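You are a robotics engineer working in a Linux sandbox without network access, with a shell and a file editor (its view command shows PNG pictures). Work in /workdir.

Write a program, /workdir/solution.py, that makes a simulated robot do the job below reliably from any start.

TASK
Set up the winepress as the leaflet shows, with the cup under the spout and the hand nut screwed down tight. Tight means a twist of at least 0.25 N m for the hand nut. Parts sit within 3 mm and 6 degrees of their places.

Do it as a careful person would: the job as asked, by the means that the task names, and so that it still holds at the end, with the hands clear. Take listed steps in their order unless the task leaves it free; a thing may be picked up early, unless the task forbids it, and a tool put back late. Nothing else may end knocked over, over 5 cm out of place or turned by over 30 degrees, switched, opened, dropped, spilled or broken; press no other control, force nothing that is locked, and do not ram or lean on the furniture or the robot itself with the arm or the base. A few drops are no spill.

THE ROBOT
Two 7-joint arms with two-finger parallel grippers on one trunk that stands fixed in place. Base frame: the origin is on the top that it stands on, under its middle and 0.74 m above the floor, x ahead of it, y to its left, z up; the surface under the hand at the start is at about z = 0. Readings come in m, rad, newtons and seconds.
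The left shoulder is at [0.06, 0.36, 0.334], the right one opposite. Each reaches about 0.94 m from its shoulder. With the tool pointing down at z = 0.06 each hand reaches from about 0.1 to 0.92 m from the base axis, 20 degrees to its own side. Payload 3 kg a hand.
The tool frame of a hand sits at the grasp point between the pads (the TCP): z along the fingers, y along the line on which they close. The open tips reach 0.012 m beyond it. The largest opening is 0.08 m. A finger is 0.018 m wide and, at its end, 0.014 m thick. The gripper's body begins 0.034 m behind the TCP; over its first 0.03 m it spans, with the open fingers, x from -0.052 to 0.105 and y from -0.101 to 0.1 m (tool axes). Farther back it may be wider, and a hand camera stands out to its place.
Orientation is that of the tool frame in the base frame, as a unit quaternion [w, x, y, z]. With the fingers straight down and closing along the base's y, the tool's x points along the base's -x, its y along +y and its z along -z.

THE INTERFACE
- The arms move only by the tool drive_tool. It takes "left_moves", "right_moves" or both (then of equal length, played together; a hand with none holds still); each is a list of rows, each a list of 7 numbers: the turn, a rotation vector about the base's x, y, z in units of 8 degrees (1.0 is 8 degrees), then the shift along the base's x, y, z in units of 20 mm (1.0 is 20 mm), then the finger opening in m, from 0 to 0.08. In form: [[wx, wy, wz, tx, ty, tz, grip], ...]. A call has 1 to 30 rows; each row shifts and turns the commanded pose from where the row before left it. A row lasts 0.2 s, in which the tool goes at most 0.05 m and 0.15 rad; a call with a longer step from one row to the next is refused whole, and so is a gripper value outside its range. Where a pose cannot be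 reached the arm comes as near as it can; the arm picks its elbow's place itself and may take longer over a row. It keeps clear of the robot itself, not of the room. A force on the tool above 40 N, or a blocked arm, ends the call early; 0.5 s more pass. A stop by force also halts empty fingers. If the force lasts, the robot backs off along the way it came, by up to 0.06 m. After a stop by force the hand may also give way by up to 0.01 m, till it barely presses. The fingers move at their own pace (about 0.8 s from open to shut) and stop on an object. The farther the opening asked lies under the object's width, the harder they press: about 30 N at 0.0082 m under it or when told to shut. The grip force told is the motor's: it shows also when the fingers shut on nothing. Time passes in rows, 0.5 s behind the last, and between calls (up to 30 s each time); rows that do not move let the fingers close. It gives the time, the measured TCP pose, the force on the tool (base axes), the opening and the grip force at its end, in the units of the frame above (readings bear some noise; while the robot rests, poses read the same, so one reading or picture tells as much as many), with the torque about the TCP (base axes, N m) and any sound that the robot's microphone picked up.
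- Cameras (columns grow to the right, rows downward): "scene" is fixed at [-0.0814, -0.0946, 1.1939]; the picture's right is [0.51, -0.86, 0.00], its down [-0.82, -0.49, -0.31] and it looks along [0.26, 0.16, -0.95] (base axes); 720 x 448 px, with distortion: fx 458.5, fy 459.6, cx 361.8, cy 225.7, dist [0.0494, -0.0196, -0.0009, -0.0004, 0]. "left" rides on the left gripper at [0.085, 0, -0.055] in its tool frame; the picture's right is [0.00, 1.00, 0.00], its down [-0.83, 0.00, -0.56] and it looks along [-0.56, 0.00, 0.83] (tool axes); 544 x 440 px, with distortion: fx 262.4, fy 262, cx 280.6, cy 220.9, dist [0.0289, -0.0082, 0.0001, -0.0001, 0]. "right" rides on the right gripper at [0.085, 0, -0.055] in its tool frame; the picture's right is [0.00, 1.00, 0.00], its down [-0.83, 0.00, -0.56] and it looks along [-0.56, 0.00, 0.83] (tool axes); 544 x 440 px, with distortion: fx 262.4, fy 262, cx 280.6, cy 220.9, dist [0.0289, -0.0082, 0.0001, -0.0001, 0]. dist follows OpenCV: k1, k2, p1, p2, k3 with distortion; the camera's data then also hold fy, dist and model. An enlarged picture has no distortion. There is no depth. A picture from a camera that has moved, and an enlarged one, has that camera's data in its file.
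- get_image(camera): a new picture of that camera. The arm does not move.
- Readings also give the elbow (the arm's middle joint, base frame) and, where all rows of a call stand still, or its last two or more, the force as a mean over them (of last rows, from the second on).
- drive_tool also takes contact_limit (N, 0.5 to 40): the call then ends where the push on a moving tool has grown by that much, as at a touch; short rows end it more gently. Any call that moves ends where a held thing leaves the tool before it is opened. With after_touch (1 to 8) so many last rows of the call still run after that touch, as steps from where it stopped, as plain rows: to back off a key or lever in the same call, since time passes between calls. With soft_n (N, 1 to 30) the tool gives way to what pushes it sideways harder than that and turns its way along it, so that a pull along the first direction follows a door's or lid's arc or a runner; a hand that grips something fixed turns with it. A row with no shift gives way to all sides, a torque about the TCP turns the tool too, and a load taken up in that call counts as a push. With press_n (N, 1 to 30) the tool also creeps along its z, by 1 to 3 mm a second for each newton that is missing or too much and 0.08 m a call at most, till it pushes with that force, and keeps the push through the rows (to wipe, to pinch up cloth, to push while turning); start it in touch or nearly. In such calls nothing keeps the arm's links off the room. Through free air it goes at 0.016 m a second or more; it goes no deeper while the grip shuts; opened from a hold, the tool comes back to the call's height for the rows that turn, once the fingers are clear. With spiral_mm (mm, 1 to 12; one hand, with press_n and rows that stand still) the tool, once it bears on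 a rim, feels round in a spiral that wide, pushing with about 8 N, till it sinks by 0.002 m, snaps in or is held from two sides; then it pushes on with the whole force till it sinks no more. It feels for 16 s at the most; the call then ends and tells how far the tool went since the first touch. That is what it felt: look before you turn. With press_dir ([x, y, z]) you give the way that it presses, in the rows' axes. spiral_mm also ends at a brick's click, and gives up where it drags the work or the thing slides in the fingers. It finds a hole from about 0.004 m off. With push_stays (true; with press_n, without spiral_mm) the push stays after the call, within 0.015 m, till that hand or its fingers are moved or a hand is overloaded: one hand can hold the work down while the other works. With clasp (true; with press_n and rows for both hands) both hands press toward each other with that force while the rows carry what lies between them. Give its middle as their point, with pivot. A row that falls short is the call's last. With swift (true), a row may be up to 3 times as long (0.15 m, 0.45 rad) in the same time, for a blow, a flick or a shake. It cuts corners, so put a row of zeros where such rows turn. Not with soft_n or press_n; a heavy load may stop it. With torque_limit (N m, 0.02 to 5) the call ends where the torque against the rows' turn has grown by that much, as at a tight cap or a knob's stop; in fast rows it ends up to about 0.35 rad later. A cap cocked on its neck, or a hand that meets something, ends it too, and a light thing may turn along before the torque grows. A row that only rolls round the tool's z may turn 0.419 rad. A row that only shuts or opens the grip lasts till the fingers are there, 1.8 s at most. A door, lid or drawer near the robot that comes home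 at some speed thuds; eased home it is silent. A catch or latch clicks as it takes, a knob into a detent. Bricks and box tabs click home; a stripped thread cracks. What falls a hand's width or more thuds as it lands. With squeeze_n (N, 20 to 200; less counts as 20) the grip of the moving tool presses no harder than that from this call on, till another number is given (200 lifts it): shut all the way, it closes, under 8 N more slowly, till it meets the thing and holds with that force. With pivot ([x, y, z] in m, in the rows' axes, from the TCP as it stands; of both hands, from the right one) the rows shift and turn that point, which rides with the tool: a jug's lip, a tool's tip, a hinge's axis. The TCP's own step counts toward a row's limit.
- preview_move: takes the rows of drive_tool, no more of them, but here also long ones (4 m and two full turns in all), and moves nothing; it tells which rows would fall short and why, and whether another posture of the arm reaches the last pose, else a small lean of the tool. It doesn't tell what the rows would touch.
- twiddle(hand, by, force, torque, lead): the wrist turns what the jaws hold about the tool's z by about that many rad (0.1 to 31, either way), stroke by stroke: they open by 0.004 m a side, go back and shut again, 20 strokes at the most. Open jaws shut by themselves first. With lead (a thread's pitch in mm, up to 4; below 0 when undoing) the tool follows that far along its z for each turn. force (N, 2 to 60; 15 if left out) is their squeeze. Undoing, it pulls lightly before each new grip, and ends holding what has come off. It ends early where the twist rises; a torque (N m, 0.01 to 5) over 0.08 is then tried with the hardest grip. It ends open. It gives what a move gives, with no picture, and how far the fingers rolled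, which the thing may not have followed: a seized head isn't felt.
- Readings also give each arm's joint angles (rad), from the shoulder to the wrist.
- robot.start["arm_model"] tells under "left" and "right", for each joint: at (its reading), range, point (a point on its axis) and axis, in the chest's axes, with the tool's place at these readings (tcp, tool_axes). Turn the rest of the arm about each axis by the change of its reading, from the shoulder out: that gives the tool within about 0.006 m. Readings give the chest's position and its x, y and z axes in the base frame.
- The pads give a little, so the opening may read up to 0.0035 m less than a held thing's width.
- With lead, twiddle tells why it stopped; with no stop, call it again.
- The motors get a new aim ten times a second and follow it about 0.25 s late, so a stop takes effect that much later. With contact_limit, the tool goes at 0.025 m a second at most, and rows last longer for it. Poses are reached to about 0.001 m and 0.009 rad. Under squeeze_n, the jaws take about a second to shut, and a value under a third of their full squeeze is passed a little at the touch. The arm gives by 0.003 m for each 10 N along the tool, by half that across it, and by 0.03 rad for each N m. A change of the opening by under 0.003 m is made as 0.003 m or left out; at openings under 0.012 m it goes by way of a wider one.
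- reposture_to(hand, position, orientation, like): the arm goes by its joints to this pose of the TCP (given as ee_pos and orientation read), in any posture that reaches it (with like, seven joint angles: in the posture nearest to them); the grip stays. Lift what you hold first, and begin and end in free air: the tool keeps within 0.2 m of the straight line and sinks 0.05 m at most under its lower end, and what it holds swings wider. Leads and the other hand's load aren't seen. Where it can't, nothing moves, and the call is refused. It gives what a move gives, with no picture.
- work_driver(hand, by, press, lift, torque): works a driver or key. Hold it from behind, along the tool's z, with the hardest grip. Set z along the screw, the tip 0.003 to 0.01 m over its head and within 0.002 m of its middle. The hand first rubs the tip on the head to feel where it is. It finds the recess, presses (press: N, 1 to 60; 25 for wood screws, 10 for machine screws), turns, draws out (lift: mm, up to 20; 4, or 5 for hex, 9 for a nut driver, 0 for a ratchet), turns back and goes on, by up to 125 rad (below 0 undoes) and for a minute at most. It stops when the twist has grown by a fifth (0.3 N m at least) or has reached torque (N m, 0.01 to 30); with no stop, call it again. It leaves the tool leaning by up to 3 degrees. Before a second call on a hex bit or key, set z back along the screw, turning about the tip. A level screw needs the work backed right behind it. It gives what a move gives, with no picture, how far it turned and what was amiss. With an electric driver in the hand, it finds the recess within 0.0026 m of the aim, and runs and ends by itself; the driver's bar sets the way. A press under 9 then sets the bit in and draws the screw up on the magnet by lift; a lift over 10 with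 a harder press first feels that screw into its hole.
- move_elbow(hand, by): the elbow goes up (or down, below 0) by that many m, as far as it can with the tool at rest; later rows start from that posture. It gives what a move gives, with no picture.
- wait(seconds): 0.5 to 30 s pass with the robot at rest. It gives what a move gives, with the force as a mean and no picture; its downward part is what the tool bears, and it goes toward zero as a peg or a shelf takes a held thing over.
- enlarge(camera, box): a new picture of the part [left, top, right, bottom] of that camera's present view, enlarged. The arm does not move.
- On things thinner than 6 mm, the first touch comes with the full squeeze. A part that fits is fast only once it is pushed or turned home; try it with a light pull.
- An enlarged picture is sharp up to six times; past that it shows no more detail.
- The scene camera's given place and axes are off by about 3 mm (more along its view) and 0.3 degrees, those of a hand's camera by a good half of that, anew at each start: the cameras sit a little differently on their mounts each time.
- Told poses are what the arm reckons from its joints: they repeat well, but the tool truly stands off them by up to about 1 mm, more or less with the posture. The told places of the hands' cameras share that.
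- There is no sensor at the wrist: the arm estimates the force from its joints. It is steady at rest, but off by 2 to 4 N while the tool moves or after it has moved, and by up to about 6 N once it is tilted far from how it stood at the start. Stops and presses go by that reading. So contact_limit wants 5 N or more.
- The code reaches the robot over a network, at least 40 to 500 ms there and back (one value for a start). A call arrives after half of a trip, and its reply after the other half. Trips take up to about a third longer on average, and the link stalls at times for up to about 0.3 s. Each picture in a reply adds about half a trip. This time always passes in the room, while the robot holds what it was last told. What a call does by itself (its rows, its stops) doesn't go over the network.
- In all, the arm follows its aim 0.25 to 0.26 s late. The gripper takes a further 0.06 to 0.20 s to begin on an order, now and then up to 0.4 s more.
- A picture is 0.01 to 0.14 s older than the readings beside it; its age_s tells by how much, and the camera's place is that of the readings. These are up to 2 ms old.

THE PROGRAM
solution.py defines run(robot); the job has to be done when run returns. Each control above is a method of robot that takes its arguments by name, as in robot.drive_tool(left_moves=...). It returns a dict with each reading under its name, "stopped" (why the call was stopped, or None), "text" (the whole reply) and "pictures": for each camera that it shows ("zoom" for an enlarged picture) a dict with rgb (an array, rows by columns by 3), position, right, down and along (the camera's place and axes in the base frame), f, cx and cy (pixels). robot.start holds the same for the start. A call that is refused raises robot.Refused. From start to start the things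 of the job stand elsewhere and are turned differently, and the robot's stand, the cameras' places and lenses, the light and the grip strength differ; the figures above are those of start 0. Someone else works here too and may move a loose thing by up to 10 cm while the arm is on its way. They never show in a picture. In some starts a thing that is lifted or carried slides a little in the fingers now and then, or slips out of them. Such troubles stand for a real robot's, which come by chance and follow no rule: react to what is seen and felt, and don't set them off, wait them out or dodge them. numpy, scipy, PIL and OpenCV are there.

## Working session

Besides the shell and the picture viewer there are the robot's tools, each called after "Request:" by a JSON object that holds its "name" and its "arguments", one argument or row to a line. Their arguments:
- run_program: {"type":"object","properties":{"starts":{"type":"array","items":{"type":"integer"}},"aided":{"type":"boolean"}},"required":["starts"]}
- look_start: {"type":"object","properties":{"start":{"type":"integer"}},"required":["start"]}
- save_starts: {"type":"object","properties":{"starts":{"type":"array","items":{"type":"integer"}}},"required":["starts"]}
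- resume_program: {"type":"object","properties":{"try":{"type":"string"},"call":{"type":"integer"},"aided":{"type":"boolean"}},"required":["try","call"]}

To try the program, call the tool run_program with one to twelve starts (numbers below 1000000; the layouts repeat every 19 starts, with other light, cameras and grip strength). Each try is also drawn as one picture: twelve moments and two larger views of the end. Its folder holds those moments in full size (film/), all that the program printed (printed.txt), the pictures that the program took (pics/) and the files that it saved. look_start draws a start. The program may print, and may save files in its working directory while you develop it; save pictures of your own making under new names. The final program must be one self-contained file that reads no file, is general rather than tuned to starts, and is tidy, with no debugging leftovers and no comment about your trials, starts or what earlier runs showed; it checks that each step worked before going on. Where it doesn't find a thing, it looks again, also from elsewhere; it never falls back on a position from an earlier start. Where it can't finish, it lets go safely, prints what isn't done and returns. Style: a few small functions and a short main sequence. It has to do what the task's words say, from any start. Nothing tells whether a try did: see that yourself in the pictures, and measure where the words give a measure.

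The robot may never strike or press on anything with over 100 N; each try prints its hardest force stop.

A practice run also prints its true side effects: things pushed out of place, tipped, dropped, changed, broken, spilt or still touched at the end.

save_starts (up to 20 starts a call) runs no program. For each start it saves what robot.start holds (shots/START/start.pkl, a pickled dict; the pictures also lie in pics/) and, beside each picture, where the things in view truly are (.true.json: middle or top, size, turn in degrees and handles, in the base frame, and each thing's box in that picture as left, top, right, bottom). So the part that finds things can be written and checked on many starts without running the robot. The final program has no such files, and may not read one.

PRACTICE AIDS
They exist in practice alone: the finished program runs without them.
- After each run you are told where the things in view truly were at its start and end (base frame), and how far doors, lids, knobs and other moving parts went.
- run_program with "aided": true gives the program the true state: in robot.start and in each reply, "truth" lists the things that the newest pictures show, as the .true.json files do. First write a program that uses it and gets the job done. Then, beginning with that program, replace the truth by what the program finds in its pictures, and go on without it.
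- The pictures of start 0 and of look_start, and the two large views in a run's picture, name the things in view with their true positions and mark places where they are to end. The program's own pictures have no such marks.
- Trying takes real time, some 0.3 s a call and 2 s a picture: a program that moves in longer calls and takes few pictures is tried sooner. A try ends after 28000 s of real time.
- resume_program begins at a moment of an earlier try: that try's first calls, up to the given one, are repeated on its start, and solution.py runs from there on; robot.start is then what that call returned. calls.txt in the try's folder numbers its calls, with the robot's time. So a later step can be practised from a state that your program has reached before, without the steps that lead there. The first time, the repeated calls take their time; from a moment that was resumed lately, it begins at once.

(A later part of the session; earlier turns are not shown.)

```bash
cd /workdir && cat src/g_*.py src/h_*.py
```

```text
# ---------------------------------------------------------------- planning and getting about

LIFT = 0.06
BASE_BERTH = 0.125


class Bench:
    """The two hands, and what is known to stand where."""

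    def __init__(self, robot):
        self.hands = [Hand(robot, name) for name in HANDS]
        self.wall = self.press = self.leaflet = None
        self.loose, self.seated, self.last_seen = [], [], []
        self.fixed = [Thing(POLE, flat())] + [Thing(ARM_BASE, flat(*hand.arm.points[0, :2])) for hand in self.hands]

    def other(self, hand):
        return self.hands[hand is self.hands[0]]

    def things(self, but=None):
        known = [*self.fixed, self.press, self.leaflet, *self.loose, *self.seated]
        return [thing for thing in known if thing and thing is not but]

    def lacks(self, kind):
        return sum(part.shape is kind.shape for part in self.loose + self.seated) < kind.count

    def mover(self, hand, opening, load=None, but=None, at_seat=False, other_posture=PARKED):
        """A planner for the hand. At a seat it may come close to the press and to the parts on it."""
        obstacles = [(Thing(WALL, self.wall), 0.03)] + [(thing, 2 * MM) for thing in self.fixed]
        obstacles += [(part, 4 * MM) for part in self.loose + self.seated * (not at_seat) if part is not but]
        if self.press:
            obstacles.append((Thing(PRESS_BULK, self.press.pose), 0 if at_seat else 4 * MM))
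        if self.leaflet:
            obstacles.append((Thing(LEAFLET_BULK, self.leaflet.pose), 0.008))
        return Mover(hand.arm, opening, load, obstacles, self.other(hand).arm.spheres(other_posture[None], 0.08))

    @property
    def floor(self):
        """The height above which fast moves meet nothing unknown."""
        return 0.048 if self.press and self.leaflet else 0.29


@dataclass
class Choice:
    """A hand, the posture that it begins in, the poses it goes through, and how it holds a part that is at the pose."""
    comfort: float = -np.inf
    hand: Hand = None
    posture: np.ndarray = None
    way: list = None
    pose: np.ndarray = None
    grasp: Grasp = None

    def __bool__(self):
        return bool(np.isfinite(self.comfort))


def best(choices):
    return max(choices, key=lambda choice: choice.comfort, default=Choice())


def choices(hand, mover, ways, poses, grasp=None):
    """One choice for each way. Postures from which something went wrong count for less."""
    comforts, postures = mover.rate(ways)
    for failed in hand.failures:
        comforts -= np.abs(postures - failed).max(1) < 0.3
    return [Choice(comfort, hand, *each, grasp) for comfort, *each in zip(comforts, postures, ways, poses)]


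def off_the_bases(bench, part):
    """The level shift that takes a part far enough from the arms' bases to be lifted."""
    away = np.concatenate([apply(part.pose, part.shape.corners) - hand.arm.points[0] for hand in bench.hands]) * (1, 1, 0)
    away = away[np.linalg.norm(away, axis=1).argmin()]
    return max(BASE_BERTH - np.linalg.norm(away), 0) * unit(away)


def ways_to_take(bench, hand, grasp, poses, part=None):
    aside = off_the_bases(bench, part) if part else np.zeros(3)
    lifts = [aside + 8 * MM * UP] * bool(aside.any()) + [aside + LIFT * UP]
    ways = [[backed_off(at), at, *(shifted(at, lift) for lift in lifts)] for at in np.array(poses) @ grasp.pose]
    return choices(hand, bench.mover(hand, grasp.gape, but=part), ways, poses, grasp)


def way_to_take(bench, hand, grasp, part):
    return best(ways_to_take(bench, hand, grasp, KINDS[part.shape].same_poses(part.pose), part))


def way_to_seat(bench, hand, grasp, step, seat, part=None, misplaced=None):
    """The way on to the seat; or, for a part that lies misplaced there, the same way backward."""
    seat, grasp = bench.press.pose @ seat, Grasp(grasp.pose, grasp.width, grasp.width + step.play)
    poses = step.kind.same_poses(misplaced.pose if misplaced else seat)
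    ways = [[shifted(at, seat[:3, :3] @ offset) for offset in step.way] + [at, backed_off(at)]
            for at in np.array(poses) @ grasp.pose]
    mover = bench.mover(hand, grasp.gape, but=misplaced or part, at_seat=True)
    return best(choices(hand, mover, [way[::-1] for way in ways] if misplaced else ways, poses, grasp))


def ways_to_view(bench, hand, target, distance, leans):
    poses = [aimed(tool(0, 0, 0, yaw * DEG, lean * DEG), target, distance)
             for yaw in range(0, 360, 20) for lean in leans]
    return choices(hand, bench.mover(hand, 0.08), [[pose] for pose in poses], poses)


def travel(bench, hand, posture):
    """Takes the hand through free air to the posture."""
    mover = bench.mover(hand, hand.reading("grip_width"), hand.load, other_posture=bench.other(hand).posture)
    route = mover.route(hand.posture, posture, bench.floor)
    if route is None:
        raise Trouble(f"no free route for the {hand.name} arm")
    for a, b in zip([hand.posture, *route], route):
        count = int(np.abs(b - a)[:6].max() / 1.1) + 1
        for share in np.arange(1, count + 1) / count:
            if stopped := hand.jump(a + share * (b - a)):
                raise Trouble(stopped)


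def park(bench, hand):
    if np.abs(hand.posture - PARKED).max() > 0.1:
        travel(bench, hand, PARKED)


def go(bench, choice):
    """Brings the chosen hand to its posture, with the other one out of the way; an empty one opens for its grasp."""
    if not choice:
        raise Trouble("out of reach")
    hand = choice.hand
    hand.attempt, gape = choice.posture, choice.grasp and not hand.load and choice.grasp.gape
    park(bench, bench.other(hand))
    if gape and gape < hand.opening:
        hand.grip(gape)
    travel(bench, hand, choice.posture)
    if gape and gape > hand.opening:
        hand.grip(gape)
    hand.call("wait", seconds=0.5)


# ---------------------------------------------------------------- looking around

SPOTS = [(0.36, 0.28), (0.36, -0.28), (0.15, 0), (0.58, -0.05), (0.55, -0.45), (0.2, -0.5), (0.58, 0.3), (0.25, 0.55)]
FREE = [4 * MM] * 3 + [1 * DEG] * 3


def tour(bench, spots):
    """Takes a camera over each spot in turn, first looking straight down and then aslant; yields its hand."""
    for lean, (x, y) in product((34, 5), spots):
        hand = bench.hands[bool(y < 0)]
        try:
            go(bench, best(ways_to_view(bench, hand, np.array([x, y, 0]), 0.5, [lean])))
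        except Trouble:
            continue
        yield hand


def note_fixtures(bench, picture):
    if not bench.press and (press := find_press(picture)).score > 0.58:
        bench.press = press
    if not bench.leaflet and (leaflet := find_leaflet(picture, bench.wall, bench.things())).score > 0.48:
        bench.leaflet = leaflet
    return bench.press and bench.leaflet


def get_bearings(bench):
    """Finds the wall before anything moves, then parks the arms and finds the press and the leaflet."""
    for swing in (0, 0.3, -0.6, 0.3):
        for hand in bench.hands * bool(swing):
            hand.drive(hand.pose @ flat(yaw=swing))
        pictures = [hand.picture() for hand in bench.hands]
        if (wall := find_wall(pictures)) is not None:
            bench.wall = wall
            break
    else:
        raise Trouble("the wall was not found")
    for hand in bench.hands * 2:
        with suppress(Trouble):
            park(bench, hand)
    views = chain(pictures, (hand.picture() for hand in tour(bench, SPOTS)))
    if not any(note_fixtures(bench, picture) for picture in views):
        raise Trouble("the press or the leaflet was not found")


def sightings_of_press(bench, hand):
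    """Pictures of the press from four sides, each with where it seems to stand."""
    views = [view for view in ways_to_view(bench, hand, apply(bench.press.pose, 0.13 * UP), 0.32, (8, 45))
             if view.comfort > 1.2]
    sightings, taken = [], [best(views).pose]
    while views and len(sightings) < 4:
        view = views.pop(np.argmax([min(np.linalg.norm(turn_between(view.pose, pose)) for pose in taken)
                                    for view in views]))
        with suppress(Trouble):
            go(bench, view)
            picture = hand.picture(bench.press)
            press = fit(picture, refit(picture, bench.press, 0.012), FREE)
            if press.score > 0.55:
                sightings.append((picture, press)), taken.append(view.pose)
    return sightings


def calibrate(bench):
    """Finds how the cameras truly sit on the hands, and with that where the press truly stands."""
    sightings = [sightings_of_press(bench, hand) for hand in bench.hands]
    if sum(map(len, sightings)) < 3:
        raise Trouble("the press could not be seen well")
    spread = np.r_[0.02, 0.02, 0.05, ([2 * MM] * 3 + [0.25 * DEG] * 3) * 2]

    def poses(values):
        x, y, yaw, *mounts = values * spread
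        return bench.press.pose @ flat(x, y, 0, yaw), [frame(*mount) for mount in np.reshape(mounts, (2, 2, 3))]

    def misses(values):
        press, mounts = poses(values)
        return np.r_[values, np.ravel([
            (picture.project(apply(picture.pose @ inverse(picture.pose @ mount) @ press, PRESS.skin))
             - picture.project(apply(seen.pose, PRESS.skin))) / picture.pixels_per_metre(seen.middle) / (2 * MM)
            for mount, each in zip(mounts, sightings) for picture, seen in each])]

    bench.press.pose, mounts = poses(least_squares(misses, np.zeros(15), loss="soft_l1").x)
    for hand, mount in zip(bench.hands, mounts):
        hand.mount = mount


def scan(bench, hand):
    """Adds the missing parts that the hand's camera sees, each borne out by an enlarged picture."""
    wide = hand.picture()
    for kind in filter(bench.lacks, KINDS.values()):
        found = [locate(hand.picture(guess), guess, 5 * MM, 5 * DEG, bench.things())
                 for guess in guesses(wide, kind, bench.things()) if guess.score > 0.45]
        for part in sorted(found, key=lambda part: -part.score):
            if part.score > 0.6 and bench.lacks(kind) and all(
                    other.distance(part.middle[None])[0] > 5 * MM for other in bench.loose):
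                bench.loose.append(part)


def survey(bench, kinds):
    """Looks around, first where a part was last seen, till all parts of these kinds are accounted for."""
    if any(map(bench.lacks, kinds)):
        for hand in tour(bench, [*bench.last_seen, *SPOTS]):
            scan(bench, hand)
            if not any(map(bench.lacks, kinds)):
                break
```

```bash
cd /workdir && cat src/i_*.py; cat mk.sh; cat dev/hook.py
```

```text
# ---------------------------------------------------------------- handling the parts

HELD = [5 * MM, 5 * MM, 1 * MM, 0.5 * DEG, 0.5 * DEG, 0.7 * DEG]
KNOWN = [1.5 * MM, 1.5 * MM, 1 * MM, 0.15 * DEG, 0.15 * DEG, 0.5 * DEG]
SEATED = [3 * MM, 3 * MM, 1 * MM, 0.7 * DEG, 0.7 * DEG, 5 * DEG]
TWIST = 0.45
PADS = frame(turn=(np.pi / 2, 0, 0))


def clearest(things):
    return max(things, key=lambda thing: thing.score)


def reach(hand, goal, slack=3 * MM):
    if (left := hand.feel(goal)) > slack:
        raise Trouble(f"the {hand.name} hand stopped {left / MM:.0f} mm short")


def venture(hand, goal):
    """Goes to a goal in close quarters, and notes the way back."""
    hand.way_out.insert(0, hand.pose)
    reach(hand, goal)


def withdraw(hand):
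    while hand.way_out:
        reach(hand, hand.way_out[0], 0.01)
        del hand.way_out[0]


def look_at_load(bench, hand):
    """Measures how the load sits between the pads, where it may have slid or swung."""
    shape, picture = hand.load.shape, hand.picture(hand.held).relative_to(hand.pose @ PADS)
    others = [Thing(PRESS, inverse(hand.pose @ PADS) @ bench.press.pose)]
    before = inverse(PADS) @ hand.load.pose

    def sought(pose, reach):
        return search(picture, Thing(shape, pose), reach, others=others, grain=max(0.8 * MM, reach / 8))

    same = clearest(fit(picture, sought(flat(z=aside) @ before, 4 * MM), HELD, others) for aside in (0, -2 * MM, 2 * MM))
    if same.score < 0.8:
        swung = sorted((sought(flat(yaw=swing * DEG) @ before, 0.012) for swing in range(-30, 31, 3)),
                       key=lambda thing: thing.score)
        swung = clearest(fit(picture, each, HELD[:5] + [3 * DEG], others) for each in swung[-3:])
        same = swung if swung.score > same.score + 0.1 else same
    if same.score < 0.45:
        raise Trouble(f"the {KINDS[shape].name} does not show in the hand")
    hand.load = Thing(shape, PADS @ same.pose, same.score)


def look_at_press(bench, hand):
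    """The press's pose as the hand's camera sees it from where it is."""
    picture = hand.picture()
    press = fit(picture, bench.press, KNOWN, bench.seated + ([hand.held] if hand.load else []))
    return (press if press.score > 0.45 else bench.press).pose


def pick(bench, choice, part):
    hand, grasp, kind = choice.hand, choice.grasp, KINDS[part.shape]
    go(bench, choice)
    bench.loose.remove(part)
    bench.last_seen = [part.middle[:2]]
    seen = locate(hand.picture(part), Thing(part.shape, choice.pose), 0.018, 10 * DEG, bench.things())
    if seen.score < 0.55:
        raise Trouble(f"the {kind.name} is no longer where it was")
    at = seen.pose @ grasp.pose
    venture(hand, at @ frame((0, 0, -0.045)))
    venture(hand, at)
    hand.grip(0, squeeze_n=kind.squeeze)
    if abs(hand.reading("grip_width") - grasp.width) > 4 * MM:
        hand.grip(grasp.gape)
        raise Trouble(f"the fingers did not close on the {kind.name}")
    hand.load = Thing(part.shape, inverse(grasp.pose))
    hand.way_out = [shifted(at, (pose - choice.way[1])[:3, 3]) for pose in choice.way[2:]]
    withdraw(hand)
    if kind is WASHERS and abs(seen.pose[2, 3] - 8 * MM) < 3 * MM:
        bench.fixed.append(Thing(PEG_REST, flat(*seen.middle[:2])))
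    look_at_load(bench, hand)


def lower(hand, pose, slack=4.5 * MM):
    """Brings the load down on to the pose, and a little farther if nothing bears it there."""
    goal = pose @ inverse(hand.load.pose)
    hand.way_out.insert(0, hand.pose)
    hand.feel(shifted(goal, -2 * MM * UP))
    if (left := (hand.pose - goal)[2, 3]) > slack:
        raise Trouble(f"the {KINDS[hand.load.shape].name} was stopped {left / MM:.0f} mm too high")


def let_go(hand, play):
    hand.grip(hand.reading("grip_width") + play)
    hand.load, hand.way_out = None, [backed_off(hand.pose)]
    withdraw(hand)


def hold_of(hand):
    return Grasp(inverse(hand.load.pose), float(hand.reading("grip_width")), 0.08)


def align(bench, hand, wanted):
    """Steers the load to a pose told in the press's frame, by sight of both; gives the press's pose as seen."""
    for _ in range(4):
        look_at_load(bench, hand)
        press = look_at_press(bench, hand)
        goal = press @ wanted @ inverse(hand.load.pose)
        if gap(hand.held.pose, press @ wanted) < 0.8 * MM and np.linalg.norm(turn_between(goal, hand.pose)) < DEG:
            break
        reach(hand, goal)
    return press


def place(bench, choice, step, seat):
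    hand = choice.hand
    go(bench, choice)
    target = inverse(bench.press.pose) @ choice.pose
    stops = [shifted(target, seat[:3, :3] @ offset) for offset in step.way]
    for stop in stops[1:]:
        look_at_load(bench, hand)
        venture(hand, bench.press.pose @ stop @ inverse(hand.load.pose))
    lower(hand, align(bench, hand, stops[-1]) @ target)
    let_go(hand, step.play)
    check_seat(bench, hand, Thing(step.kind.shape, target))


def check_seat(bench, hand, wanted):
    """Books the part as seated if it shows at the wanted pose on the press, or as loose if it shows near it."""
    wanted = Thing(wanted.shape, look_at_press(bench, hand) @ wanted.pose)
    picture, others = hand.picture(wanted), [bench.press, *bench.seated]
    part = fit(picture, search(picture, wanted, 3 * MM, others=others, grain=0.8 * MM), SEATED, others)
    if part.score < 0.7:
        guesses = (search(picture, Thing(wanted.shape, shifted(wanted.pose, high * MM * UP)), 0.012,
                          np.arange(-10, 11, 5) * DEG, others) for high in (0, 3, 6))
        aside = clearest(fit(picture, guess, [5 * MM] * 3 + [5 * DEG] * 3, others) for guess in guesses)
        part = aside if aside.score > part.score + 0.1 else part
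    off, turn = np.linalg.norm(part.middle - wanted.middle), np.linalg.norm(turn_between(part.pose, wanted.pose))
    if part.score < 0.45:
        raise Trouble(f"the {KINDS[part.shape].name} does not show on its seat")
    if off > 2.3 * MM or turn > 4.5 * DEG:
        bench.loose.append(part)
        raise Trouble(f"the {KINDS[part.shape].name} is {off / MM:.1f} mm and {turn / DEG:.0f} degrees off its seat")
    bench.seated.append(part)


def free_poses(bench, shape, rest):
    """Poses like the given one on open table, well away from everything."""
    spots = np.array([(x, y, 0.01) for x in np.arange(0.24, 0.66, 0.05) for y in np.arange(-0.4, 0.41, 0.05)])
    things = [Thing(WALL, bench.wall), Thing(LEAFLET_BULK, bench.leaflet.pose), *bench.things()]
    spots = spots[np.min([thing.distance(spots) for thing in things], axis=0) > shape.radius + 0.035]
    return [flat(x, y, 0, yaw * DEG) @ rest for x, y, _ in spots[::len(spots) // 24 + 1] for yaw in range(0, 360, 30)]


def set_down(bench, hand, stance=None, holds=()):
    """Puts the load on the table in that stance, if possible where one of the holds (a hand and its grasp) can take it.

    A load that has swung too far to be levelled is put down with one edge first.
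    """
    kind, hold, up = KINDS[hand.load.shape], hold_of(hand), hand.held.pose[2, :3]
    hold.gape, stance = hold.width + 0.012, stance or kind.stance_of(hand.held.pose)
    for share in (0, 0.5, 1):
        turn = Rotation.align_vectors(UP, share * up + (1 - share) * stance.pose[2, :3])[0].as_rotvec()
        poses = free_poses(bench, kind.shape, resting(kind.shape, turn) if share else stance.pose)
        if ways := list(filter(None, ways_to_take(bench, hand, hold, poses))):
            break
    else:
        raise Trouble(f"no room to put the {kind.name} down")
    later = [[way.comfort for way in ways_to_take(bench, *each, [way.pose for way in ways])] for each in holds]
    for way, comfort in zip(ways, np.max(later + [[-2] * len(ways)], axis=0)):
        way.comfort += comfort - 2 * gap(way.way[-1], hand.pose)
    choice = best(ways)
    choice.posture = hand.arm.solve(choice.posture[None], choice.way[-1][None], 8)[0][0]
    go(bench, choice)
    with suppress(Trouble):
        look_at_load(bench, hand)
    hand.feel(shifted(choice.pose @ inverse(hand.load.pose), 0.02 * UP))
    lower(hand, choice.pose, np.inf)
    bench.loose.append(Thing(kind.shape, choice.pose))
    let_go(hand, 0.012)


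def shift_part(bench, part, holds):
    """Moves an upright part to where one of the holds can take it; tips a toppled one toward upright."""
    kind = KINDS[part.shape]
    rank = kind.stances.index(kind.stance_of(part.pose))
    choice = best(way_to_take(bench, hand, grasp, part) for hand in bench.hands for grasp in kind.stances[rank].grasps)
    pick(bench, choice, part)
    if rank > 1:
        holds = list(product(bench.hands, kind.stances[rank - 1].grasps))
    set_down(bench, choice.hand, kind.stances[max(rank - 1, 0)], holds)


def fetch(bench, step, seats):
    """Picks up the handiest part; or moves an awkward one so that it can be taken well."""
    kind = step.kind
    parts = [part for part in bench.loose if part.shape is kind.shape]
    if not parts:
        raise Stuck(f"no {kind.name} was found")
    upright = [part for part in parts if kind.stance_of(part.pose) is kind.stances[0]]
    for part, seat in product(upright, seats):
        if np.linalg.norm(part.middle - apply(bench.press.pose @ seat, part.shape.middle)) < 0.02:
            return pick(bench, best(way_to_seat(bench, hand, grasp, step, seat, misplaced=part)
                                    for hand in bench.hands for grasp in step.grasps), part)
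    options, holds = [], []
    for hand, grasp in product(bench.hands, step.grasps):
        if seating := best(way_to_seat(bench, hand, grasp, step, seat, parts[0]) for seat in seats):
            holds.append((hand, grasp))
            options += [(seating.comfort, way_to_take(bench, hand, grasp, part), part) for part in upright]
    if not holds:
        raise Trouble("the seat is out of reach")
    if options := [option for option in options if option[1]]:
        return pick(bench, *max(options, key=lambda option: option[0] + option[1].comfort)[1:])
    shift_part(bench, (upright or parts)[0], holds)


def deliver(bench, hand, step, seats):
    """Seats the hand's load and strikes that seat off the list; puts the load down if it is held too awkwardly."""
    ways = [way_to_seat(bench, hand, hold_of(hand), step, seat) for seat in seats]
    which = np.argmax([way.comfort for way in ways])
    if ways[which].comfort < -0.5:
        return set_down(bench, hand)
    place(bench, ways[which], step, seats[which])
    del seats[which]


def recover(bench):
    """Backs the hands out of whatever they were doing; frees one that is not sure of its load."""
    for hand in bench.hands:
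        load, hand.load = hand.load, None
        if load:
            hand.grip(0)
            if hand.is_empty:
                bench.last_seen, hand.attempt = [hand.pose[:2, 3]], None
            else:
                hand.load = load
        if hand.attempt is not None:
            hand.failures.append(hand.attempt)
        with suppress(Trouble):
            withdraw(hand)
        hand.attempt, hand.way_out = None, []
        if hand.load:
            try:
                look_at_load(bench, hand)
            except Trouble:
                with suppress(Trouble):
                    set_down(bench, hand)


def persist(bench, name, action, tries):
    """Repeats the action, recovering from its troubles, till it tells that it is done."""
    for _ in range(tries):
        try:
            if action():
                return
        except Trouble as trouble:
            print(f"{name}: {trouble}")
            recover(bench)
    raise Stuck(f"{name}: too many tries")


def do_step(bench, step):
    seats = list(step.seats)

    def advance():
        if holding := [hand for hand in bench.hands if hand.load]:
            deliver(bench, holding[0], step, seats)
        else:
            survey(bench, [step.kind])
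            fetch(bench, step, seats)
        return not seats

    persist(bench, step.name, advance, 8 + 8 * len(seats))


def tighten(bench):
    """Screws the hand nut down till the twist is reached, and checks that it has come down on the washer."""
    nut, grasp = bench.seated[-1], NUTS.stances[0].grasps[0]
    poses = NUTS.same_poses(flat(*nut.pose[:3, 3], yaw_of(nut.pose)))
    ways = [way for hand in bench.hands for way in choices(
        hand, bench.mover(hand, grasp.gape, at_seat=True), [[backed_off(at), at] for at in poses @ grasp.pose], poses, grasp)]
    for way in filter(None, ways):
        way.comfort -= 0.3 * abs(way.posture[6] - EASY[6])
    choice = best(ways)
    hand = choice.hand
    go(bench, choice)
    seen = fit(hand.picture(nut), Thing(NUT, choice.pose), SEATED, bench.things(but=nut))
    venture(hand, flat(*seen.pose[:3, 3], yaw_of(seen.pose)) @ grasp.pose)
    for _ in range(3):
        if stopped := hand.call("twiddle", hand=hand.name, by=31, force=15, torque=TWIST, lead=2):
            break
    hand.opening, hand.way_out = 0.08, [backed_off(hand.pose)]
    withdraw(hand)
    down = look_at_press(bench, hand) @ NUT_DOWN
    picture, others = hand.picture(nut), bench.things(but=nut)
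    seen = clearest(fit(picture, search(picture, Thing(NUT, shifted(down, high * MM * UP)), 2 * MM,
                                        np.arange(0, 60, 4) * DEG, others), SEATED, others) for high in range(0, 13, 3))
    nut.pose = seen.pose
    if seen.score < 0.5 or gap(seen.pose, down) > 2.5 * MM:
        raise Trouble("the nut has not come down on the washer")
    if "rose to the torque" not in (stopped or ""):
        raise Trouble("the twist was not reached")
    return True


def stand_down(bench):
    """Puts down whatever is still held, and takes the hands clear."""
    for hand in bench.hands:
        if hand.load:
            try:
                set_down(bench, hand)
            except Trouble:
                with suppress(Trouble):
                    hand.feel(shifted(hand.pose, -hand.pose[2, 3] * UP))
                    let_go(hand, 0.012)
    for hand in bench.hands * 2 * (bench.wall is not None):
        with suppress(Trouble):
            park(bench, hand)


def run(robot):
    bench, to_do = Bench(robot), [step.name for step in STEPS] + ["tightening"]
    try:
        get_bearings(bench)
        calibrate(bench)
        survey(bench, KINDS.values())
        for step in STEPS:
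            do_step(bench, step)
            del to_do[0]
        persist(bench, to_do[0], lambda: tighten(bench), 4)
    except (Trouble, Stuck) as reason:
        print(f"Not done: {', '.join(to_do)} ({reason})")
    stand_down(bench)
#!/bin/sh
cd /workdir; cat src/[a-z]_*.py > solution.py
[ "$1" = final ] || cat dev/hook.py >> solution.py
python -m pyflakes solution.py 2>/dev/null | head; python -c "import ast;ast.parse(open('/workdir/solution.py').read())"; wc -l solution.py


# ---- dev hook
import pickle, sys, time, traceback
np.set_printoptions(precision=2, suppress=True, linewidth=200)
_NAMES = {id(v): k for k, v in list(globals().items()) if isinstance(v, Shape)}
_TN = {'HALF_BOARD': 'half board', 'BLOCK': 'notched block', 'PLATE': 'pressure plate', 'WASHER': 'thick washer', 'NUT': 'hand nut', 'CUP': 'enamel cup', 'LEAFLET': 'leaflet'}
_S = dict(n=0, t=0, fits=[], log=open('log.txt', 'w'), truth=[], depth=0, bench=None)
def _log(*a):
    print(f"{_S['n']:4d} {_S['t']:6.1f}", ' ' * _S['depth'], *a, file=_S['log'], flush=True)
def _show(T): return np.r_[T[:3, 3] * 1000, np.degrees(Rotation.from_matrix(T[:3, :3]).as_euler('xyz'))].round(1)
def _th(t): return (_NAMES[id(t.shape)], t.pose, t.score)
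def _vs(t):
    n = _TN.get(_NAMES[id(t.shape)]); c = [x for x in _S['truth'] if x['name'] == n]
    if not c: return ''
    m = apply(t.pose, np.array([0, 0.0345, 0.015])) if t.shape is HALF_BOARD else t.middle
    x = min(c, key=lambda x: np.linalg.norm(m - x['centre']))
    return f"truth-est {((x['centre'] - m) * 1000).round(1)} yaw {x['yaw']} tilt {x['tilt']}"
_call = Hand.call
def _call2(self, control, **a):
    try: r = _call(self, control, **a)
    except Trouble as e:
        if 'slipped' in str(e):
            _S['n'] += 1; _S['t'] = self.readings['t']; _log('SLIP', control, _show(self.pose), e)
        else: _log('REFUSED', control, e)
        raise
    _S['n'] += 1; _S['t'] = self.readings['t']
    if 'truth' in self.readings and control == 'enlarge':
        t = self.readings['truth']; _S['truth'] = t['things'] if isinstance(t, dict) else t
    if control == 'enlarge':
        self.readings['pictures']['zoom']['n'] = _S['n']
    elif control != 'wait':
        rows = a.get(self.name + '_moves')
        what = f"{(np.sum(rows, 0)[3:6] * 20).round(1)} g{rows[0][6] * 1000:.0f}" if rows else ''
        extra = [l[:200] for l in self.readings['text'].split('\n') if not l.startswith(('stops so far', 'left_', 'right_', 'chest', 't:', 'left joints', 'right joints', 'stopped in row')) and l]
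        _log('.', self.name[0], control, what, _show(self.pose), 'w%.1f' % (self.reading('grip_width') * 1000), 'F', self.reading('contact_force'), 'q', self.posture, ('STOP ' + r[:90]) if r else '', *extra)
    return r
Hand.call = _call2
_fit = fit
def fit(picture, thing, slack, others=(), reach=2 * MM):
    r = _fit(picture, thing, slack, others, reach)
    who = sys._getframe(1).f_code.co_name
    k = 1
    while who in ('refit', 'locate', '<genexpr>', 'clearest', '<listcomp>', '<lambda>'):
        k += 1; who = sys._getframe(k).f_code.co_name
    if who not in ('guesses', 'find_leaflet', 'find_press'):
        _S['fits'].append(dict(who=who, n=picture.data.get('n'), pose=picture.pose, blockers=[_th(t) for t in picture.blockers], thing=_th(thing), others=[_th(t) for t in others], slack=slack, reach=reach, result=_th(r), truth=_S['truth']))
        _log('fit', who, _NAMES[id(r.shape)], '%.2f' % r.score, _show(r.pose), 'moved', ((r.middle - thing.middle) * 1000).round(1), _vs(r) if who != 'look_at_load' else '')
    return r
def _wrap(name, after=None):
    f = globals()[name]
    def g(*a, **k):
        if not after: _log('>', name, *[x.name for x in a if hasattr(x, 'name')], *[f'{x.hand.name} {x.comfort:.2f}' for x in a if isinstance(x, Choice) and x])
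        _S['depth'] += 1
        try: r = f(*a, **k)
        except Trouble as e:
            _log('!', name, e); raise
        finally: _S['depth'] -= 1
        if after: after(r, *a)
        return r
    globals()[name] = g
for _n in ('pick', 'place', 'fetch', 'set_down', 'shift_part', 'recover', 'do_step', 'tighten', 'scan'): _wrap(_n)
_wrap('look_at_load', lambda r, b, h: _log('load', _show(h.load.pose), _vs(h.held)))
_wrap('calibrate', lambda r, b: _log('press', _show(b.press.pose), *[_show(h.mount) for h in b.hands]))
_wrap('get_bearings', lambda r, b: _log('wall', _show(b.wall), 'press', _show(b.press.pose), '%.2f' % b.press.score, 'leaflet', _show(b.leaflet.pose), '%.2f' % b.leaflet.score))
_run = run
def run(robot):
    try: _run(robot)
    except Exception: _log(traceback.format_exc()); raise
    finally: pickle.dump(_S['fits'], open('fits.pkl', 'wb'))
```

```bash
cd /workdir && cat dev/lib.py dev/t13.py dev/l.sh dev/ll.sh dev/v.py; ls dev runs runs/016* | head -120
```

```text
import pickle,sys,glob,time
for f in sorted(glob.glob('/workdir/src/[a-z]_*.py')): exec(compile(open(f).read(),f,'exec'))
np.set_printoptions(precision=4,suppress=True,linewidth=200)
def load(n): return pickle.load(open('/workdir/runs/'+n+'.pkl','rb'))
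def pic(d,w=None):
    bl=[]
    if 'tool' in d:
        T=np.eye(4);T[:3,3],T[:3,:3]=d['tool']; bl=fingers(T,w if w is not None else d.get('grip',0.08))
    if d.get('dist') is not None:
        K=np.array([[d['f'],0,d['cx']],[0,d['fy'],d['cy']],[0,0,1]]);K2=K.copy();K2[1,1]=d['f']
        d={**d,'rgb':cv2.undistort(d['rgb'],K,np.array(d['dist'],float),None,K2)}
    return Picture(d,camera_pose(d),bl)
def draw(p,things,scale=1.5,others=(),label=None):
    im=cv2.resize(p.rgb.astype(np.uint8),None,fx=scale,fy=scale,interpolation=cv2.INTER_CUBIC)
    for t in things:
        sl=p.slopes(t)
        l,n=p.edges_of(t,[o for o in list(others)+list(things) if o is not t])
        if not len(l): continue
        px=p.project(apply(t.pose,l)); m,c=nearest_edges(sl,px,n,1.5)
        for (u,v),a,b in zip((px+0.5)*scale-0.5,m,c):
            cv2.circle(im,(int(u*16),int(v*16)),14,(0,255,0) if abs(a)<1.5 and b>0.25 else (0,200,255),-1,cv2.LINE_AA,4)
    if label: cv2.putText(im,label,(5,18),0,0.55,(255,255,255),2); cv2.putText(im,label,(5,18),0,0.55,(0,0,0),1)
    return im
def sheet(ims,cols,out='/workdir/my/m.png'):
    h=max(i.shape[0] for i in ims);w=max(i.shape[1] for i in ims)
    ims=[np.pad(i,((0,h-i.shape[0]),(0,w-i.shape[1]),(0,0))) for i in ims]
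    while len(ims)%cols: ims.append(ims[0]*0)
    cv2.imwrite(out,np.vstack([np.hstack(ims[i:i+cols]) for i in range(0,len(ims),cols)])[...,::-1])
def show(T): return np.r_[T[:3,3]*1000,np.degrees(Rotation.from_matrix(T[:3,:3]).as_euler('xyz'))].round(2)
SH={'half board':HALF_BOARD,'notched block':BLOCK,'pressure plate':PLATE,'thick washer':WASHER,'hand nut':NUT,'enamel cup':CUP,'peg rest':PEG_REST,'leaflet':LEAFLET}
def tpose(t):
    T=flat(t['centre'][0],t['centre'][1],t['foot_top_z'][0],t['yaw']*DEG)
    return T@frame((0,-0.0345,0)) if t['name']=='half board' else T
def tthings(tr):
    tr=tr['things'] if isinstance(tr,dict) else tr
    return [(t['name'],Thing(SH[t['name']],tpose(t))) for t in tr if t['name'] in SH]
import json
def truth0(s):
    T={}
    for c in ('scene','left','right'):
        for t in json.load(open(f'/workdir/shots/{s}/pics/000_{c}.true.json'))['things']: T[(t['name'],tuple(t['centre']))]=t
    return list(T.values())
NAMES={id(v):k for k,v in list(globals().items()) if isinstance(v,Shape)}
class R_: pass
def bench_of(s):
    L=pickle.load(open('/workdir/dev/layouts.pkl','rb'))
    r=R_(); r.start=pickle.load(open(f'/workdir/shots/{s}/start.pkl','rb'))
    b=Bench(r); l=L[s]; b.wall=l['wall']; b.press=Thing(PRESS,l['press'] if s!=10 else flat(0.395,-0.05,0,-np.pi/2))
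    for n,p in l['things']:
        if n=='leaflet': b.leaflet=Thing(LEAFLET,p)
        elif n!='peg rest': b.loose.append(Thing(SH[n],p))
    return b
def why(m,way):
    out=[]
    for sw in (0,0.9,-0.9):
        q,miss=m.arm.postures_for(np.array(way[:1]),sw)
        if miss[0]>MM: out.append('noIK'); continue
        tr=[q[0]];worst=0
        for a,b in zip(way,way[1:]):
            n=int(gap(a,b)/0.04)+1
            for k in range(1,n+1):
                g=b.copy();g[:3,3]=(a+k/n*(b-a))[:3,3]
                q,miss=m.arm.solve(q,g[None],3);tr.append(q[0]);worst=max(worst,miss[0])
        tr=np.array(tr); sl=np.minimum(tr-m.arm.limits[0],m.arm.limits[1]-tr).min(0)
        c,r=m.arm.spheres(tr,m.opening,m.load)
        rooms=[((t.distance(c)-r-be),NAMES[id(t.shape)]) for t,be in m.obstacles]
        d,w=cKDTree(m.other_arm[0][0]).query(c,3); rooms.append(((d-m.other_arm[1][w]).min(-1)-r-0.04,'other')); rooms.append((c[...,2]-r+5*MM,'floor'))
        ro,n=min(rooms,key=lambda x:x[0].min())
        out.append(f'miss{worst*1000:.0f} q{sl.argmin()+1}:{sl.min():.2f} {n}:{ro.min()*1000:.0f}@{ro.min(0).argmin()}')
    return ' | '.join(out)
from PIL import Image
def th(x): return Thing(globals()[x[0]],x[1],x[2])
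def fits(run):
    F=pickle.load(open(f'/workdir/runs/{run}/fits.pkl','rb'))
    for f in F: f['run']=run
    return F
def zoom_of(run,n):
    n+=sum('REFUSED' in l and 'slipped' in l and int(l.split()[0])<n for l in open(f'/workdir/runs/{run}/log.txt'))
    calls=[int(l.split()[0]) for l in open(f'/workdir/runs/{run}/calls.txt') if 'enlarge' in l]
    n=sorted(int(f.split('/')[-1].split('_')[0]) for f in glob.glob(f'/workdir/runs/{run}/pics/*_zoom.png'))[calls.index(n)]
    d=json.load(open(f'/workdir/runs/{run}/pics/{n:03d}_zoom.json')); d['rgb']=np.array(Image.open(f'/workdir/runs/{run}/pics/{n:03d}_zoom.png').convert('RGB')); return d
def fpic(f):
    return Picture(zoom_of(f['run'],f['n']),f['pose'],[th(b) for b in f['blockers']])
def fdraw(f,scale=1.0,thing=None):
    p=fpic(f); t=thing or th(f['result'])
    return draw(p,[t],scale,[th(o) for o in f['others']],f"{f['run'][4:]} {f['n']} {f['who']} {t.score:.2f}")
exec(open('dev/lib.py').read())
for s in [int(a) for a in sys.argv[1:]] or range(19):
    b=bench_of(s); out=[]; t0=time.time()
    for step in STEPS:
        S=np.array([[way_to_seat(b,h,g,step,seat,next((p for p in b.loose if p.shape is CUP),None)).comfort for h in b.hands for g in step.grasps] for seat in step.seats])
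        if S.max(1).min()<1 or len(sys.argv)>1: out.append('\n SEAT '+step.name+str(S.round(1)))
        for part in b.loose:
            if part.shape is step.kind.shape:
                T=np.array([way_to_take(b,h,g,part).comfort for h in b.hands for g in step.grasps])
                c=np.minimum(S,T).max(1)
                if np.isinf(c).all():
                    r=best(way_to_take(b,h,g,part) for h in b.hands for g in step.kind.stances[0].grasps)
                    out.append('%s(%.2f,%.2f,%.0f)%.1f'%(step.name[:6],*part.middle[:2],np.degrees(yaw_of(part.pose)),r.comfort))
    print(s,' '.join(out),round(time.time()-t0),flush=True)
#!/bin/sh
# usage: l.sh 013_1 from to
r=${1%_*}; s=${1#*_}
grep -v -e reposture -e sightings /workdir/runs/${r}_start$s/log.txt | awk -v a=${2:-0} -v b=${3:-99999} '$1>=a && $1<=b' | sed -e 's/  */ /g' -e 's/\[ /[/g' -e 's/drive_tool //' -e 's/ q \[[^]]*\]//' -e 's/stopped in row .* hand): the force on the tool changed.*/touch/' -e 's/look_at_//' | cut -d' ' -f1,2,4- | sed 's/^ //' | cut -c1-${4:-170}
#!/bin/sh
# usage: ll.sh 015_1 from to [width]   (with repostures)
r=${1%_*}; s=${1#*_}
grep -v -e sightings -e "fit look_at_load" /workdir/runs/${r}_start$s/log.txt | awk -v a=${2:-0} -v b=${3:-99999} '$1>=a && $1<=b' | sed -e 's/  */ /g' -e 's/\[ /[/g' -e 's/drive_tool //' -e 's/ F \[[^]]*\]//' -e 's/stopped in row .* hand): the force on the tool changed.*/touch/' -e 's/look_at_//' | sed 's/^ //' | sed -e "s/stops so far.*//" | cut -c1-${4:-200}
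exec(open('/workdir/dev/lib.py').read())
ims=[]
for a in sys.argv[1:]:
    run,ns=a.split(':'); run=glob.glob(f'/workdir/runs/{run.split("_")[0]}_start{run.split("_")[1]}')[0].split('/')[-1]; F=fits(run)
    for n in ns.split(','):
        raw=n.endswith('r'); n=int(n.rstrip('r')); c=[f for f in F if f['n']==n]
        ims.append(zoom_of(run,n)['rgb'] if raw or not c else fdraw(max(c,key=lambda f:f['result'][2])))
sheet(ims,3 if len(ims)!=4 else 2)
dev:
base.py
e1.py
e2.py
e3.py
e4.py
e5.py
e6.py
e7.py
e8.py
hook.py
kin.py
l.sh
layouts.pkl
lib.py
ll.sh
meas.py
mont.py
opt.py
t1.py
t10.py
t11.py
t12.py
t13.py
t14.py
t15.py
t16.py
t17.py
t18.py
t19.py
t2.py
t20.py
t21.py
t22.py
t23.py
t24.py
t3.py
t4.py
t5.py
t6.py
t7.py
t8.py
t9.py
t_ledge.py
t_wall.py
v.py
x1.py

runs:
002_start14
003_start0
004_start0
005_start0
006_start0
007_start0
008_start0
009_start0
010_start0
010_start1
010_start2
010_start3
010_start4
010_start5
010_start6
010_start7
010_start8
010_start9
011_start0
012_start0
013_start0
013_start1
013_start2
013_start5
014_start1
015_start0
015_start1
015_start2
015_start3
015_start4
015_start5
015_start6
015_start7
016_start1
016_start10
016_start11
016_start12
016_start13
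016_start2
016_start3
016_start6
016_start8
016_start9

runs/016_start1:
calls.txt
film
film.png
fits.pkl
log.txt
pics
printed.txt
solution.py

runs/016_start10:
calls.txt
film
film.png
fits.pkl
log.txt
pics
printed.txt
solution.py

runs/016_start11:
calls.txt
film
film.png
fits.pkl
log.txt
pics
```

```bash
cd /workdir && for s in 3 8 13 6 11; do echo "== $s"; grep -n -B4 "no free route" runs/016_start$s/log.txt | sed -e 's/  */ /g' | cut -c1-230 | head -12; done; cat runs/016_start3/printed.txt | head -20
```

```text
== 3
276- 173 262.7 fit check_seat HALF_BOARD 0.99 [394.5 -48.6 139.1 -0.4 0.1 90.1] moved [-0.1 -0.2 -1.1] truth-est [ 0.1 -0.4 1.1] yaw 90.0 tilt 0
277- 173 262.7 > do_step lower blocks
278- 173 262.7 > fetch lower blocks
279- 173 262.7 > pick left 1.92
280: 173 262.7 ! pick no free route for the right arm
281: 173 262.7 ! fetch no free route for the right arm
282- 173 262.7 > recover
283- 173 262.7 > fetch lower blocks
284- 173 262.7 > pick right 1.97
285: 173 262.7 ! pick no free route for the right arm
286: 173 262.7 ! fetch no free route for the right arm
287- 173 262.7 > recover
== 8
104- 74 108.6 fit look_at_load CUP 0.53 [ -20. 24.5 -0.7 -89.8 -0. -134.9] moved [0.2 0.1 1.4] 
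105- 74 108.6 fit look_at_load CUP 0.56 [ -21. 24.7 1.3 -89.9 -0. -135. ] moved [ 1.6 -0.5 -0.7] 
106- 74 108.6 load [ -18.5 -0.1 23.1 -180. 45.1 180. ] truth-est [1.7 0. 3.8] yaw 51.0 tilt 0
107- 74 108.6 > place cup under the spout left 1.83
108: 74 108.6 ! place no free route for the left arm
--
112- 76 110.7 fit look_at_load CUP 0.49 [ -21.2 24.6 -1. -90. 0. -135. ] moved [ 0.6 -0.1 0.9] 
113- 76 110.7 fit look_at_load CUP 0.54 [ -21. 24.7 1.3 -89.9 0. -134.9] moved [ 0.7 -0. -0.8] 
114- 76 110.7 load [ -18.6 -0.1 23.1 -180. 45.2 180. ] truth-est [ 1.7 -0.1 4. ] yaw 51.0 tilt 0
115- 76 110.7 > place cup under the spout left 1.73
116: 76 110.7 ! place no free route for the left arm
--
== 13
510- 328 607.1 . l drive_tool [-57.1 -0.2 40.5] g38 [ 525.4 -250.3 134.3 179.7 54.8 179.8] w37.2 F [ 4. 2.3 -1.4] q [ 1.75 1.13 -0.95 1.61 -0.26 0.36 1.56] 
511- 328 607.1 > fetch upper blocks
512- 328 607.1 > shift_part
513- 328 607.1 > pick left 1.92
514: 328 607.1 ! pick no free route for the left arm
515: 328 607.1 ! shift_part no free route for the left arm
516: 328 607.1 ! fetch no free route for the left arm
517- 328 607.1 > recover
518- 328 607.1 > fetch upper blocks
519- 328 607.1 > shift_part
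520- 328 607.1 > pick right 1.90
521: 328 607.1 ! pick no free route for the left arm
== 6
257- 168 286.9 fit look_at_load HALF_BOARD 0.95 [ 5.5 47. -0.2 -113.4 -89.7 -112.2] moved [ 2.8 -2.1 1.7] 
258- 168 286.9 fit look_at_load HALF_BOARD 0.95 [ 5.5 47. -0.1 -85.2 -89.8 -140.4] moved [ 2.8 -2.1 -2.2] 
259- 168 286.9 load [ 5.5 0.1 47. -135.6 0.2 -90.2] truth-est [ 0.9 -0.4 0.8] yaw -73.0 tilt 0
260- 168 286.9 > set_down right
261: 168 286.9 ! set_down no free route for the right arm
262: 168 286.9 ! shift_part no free route for the right arm
263: 168 286.9 ! fetch no free route for the right arm
== 11
183- 128 206.7 fit look_at_load HALF_BOARD 0.94 [ -2. 33.1 -33.9 89.7 0. 29.6] moved [-1.2 1.5 1.6] 
184- 128 206.7 fit look_at_load HALF_BOARD 0.94 [ -2. 33.1 -33.8 89.7 0.1 29.5] moved [ 1.1 -0.9 -2.3] 
185- 128 206.7 load [ -2. 33.9 33.1 179.7 -29.6 0. ] truth-est [-0.5 -0.3 0.1] yaw 86.0 tilt 1
186- 128 206.7 > place half boards right 0.90
187: 128 206.7 ! place no free route for the right arm
--
191- 130 210.0 fit look_at_load HALF_BOARD 0.94 [ -1.8 33. -34. 89.5 -0. 29.5] moved [-0.7 0.8 1.9] 
192- 130 210.0 fit look_at_load HALF_BOARD 0.94 [ -1.9 33.1 -33.9 89.6 0.1 29.5] moved [ 0.8 -0.7 -1.9] 
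193- 130 210.0 load [ -1.9 34. 33. 179.5 -29.5 0.1] truth-est [-0.4 -0.4 0.1] yaw 86.0 tilt 1
194- 130 210.0 > place half boards right -0.10
195: 130 210.0 ! place no free route for the right arm
lower blocks: no free route for the right arm
lower blocks: no free route for the right arm
lower blocks: no free route for the right arm
lower blocks: no free route for the right arm
lower blocks: no free route for the right arm
lower blocks: no free route for the right arm
lower blocks: no free route for the right arm
lower blocks: no free route for the right arm
lower blocks: no free route for the right arm
lower blocks: no free route for the right arm
lower blocks: no free route for the right arm
lower blocks: no free route for the right arm
lower blocks: no free route for the right arm
lower blocks: no free route for the right arm
lower blocks: no free route for the right arm
lower blocks: no free route for the right arm
lower blocks: no free route for the right arm
lower blocks: no free route for the right arm
lower blocks: no free route for the right arm
lower blocks: no free route for the right arm
```

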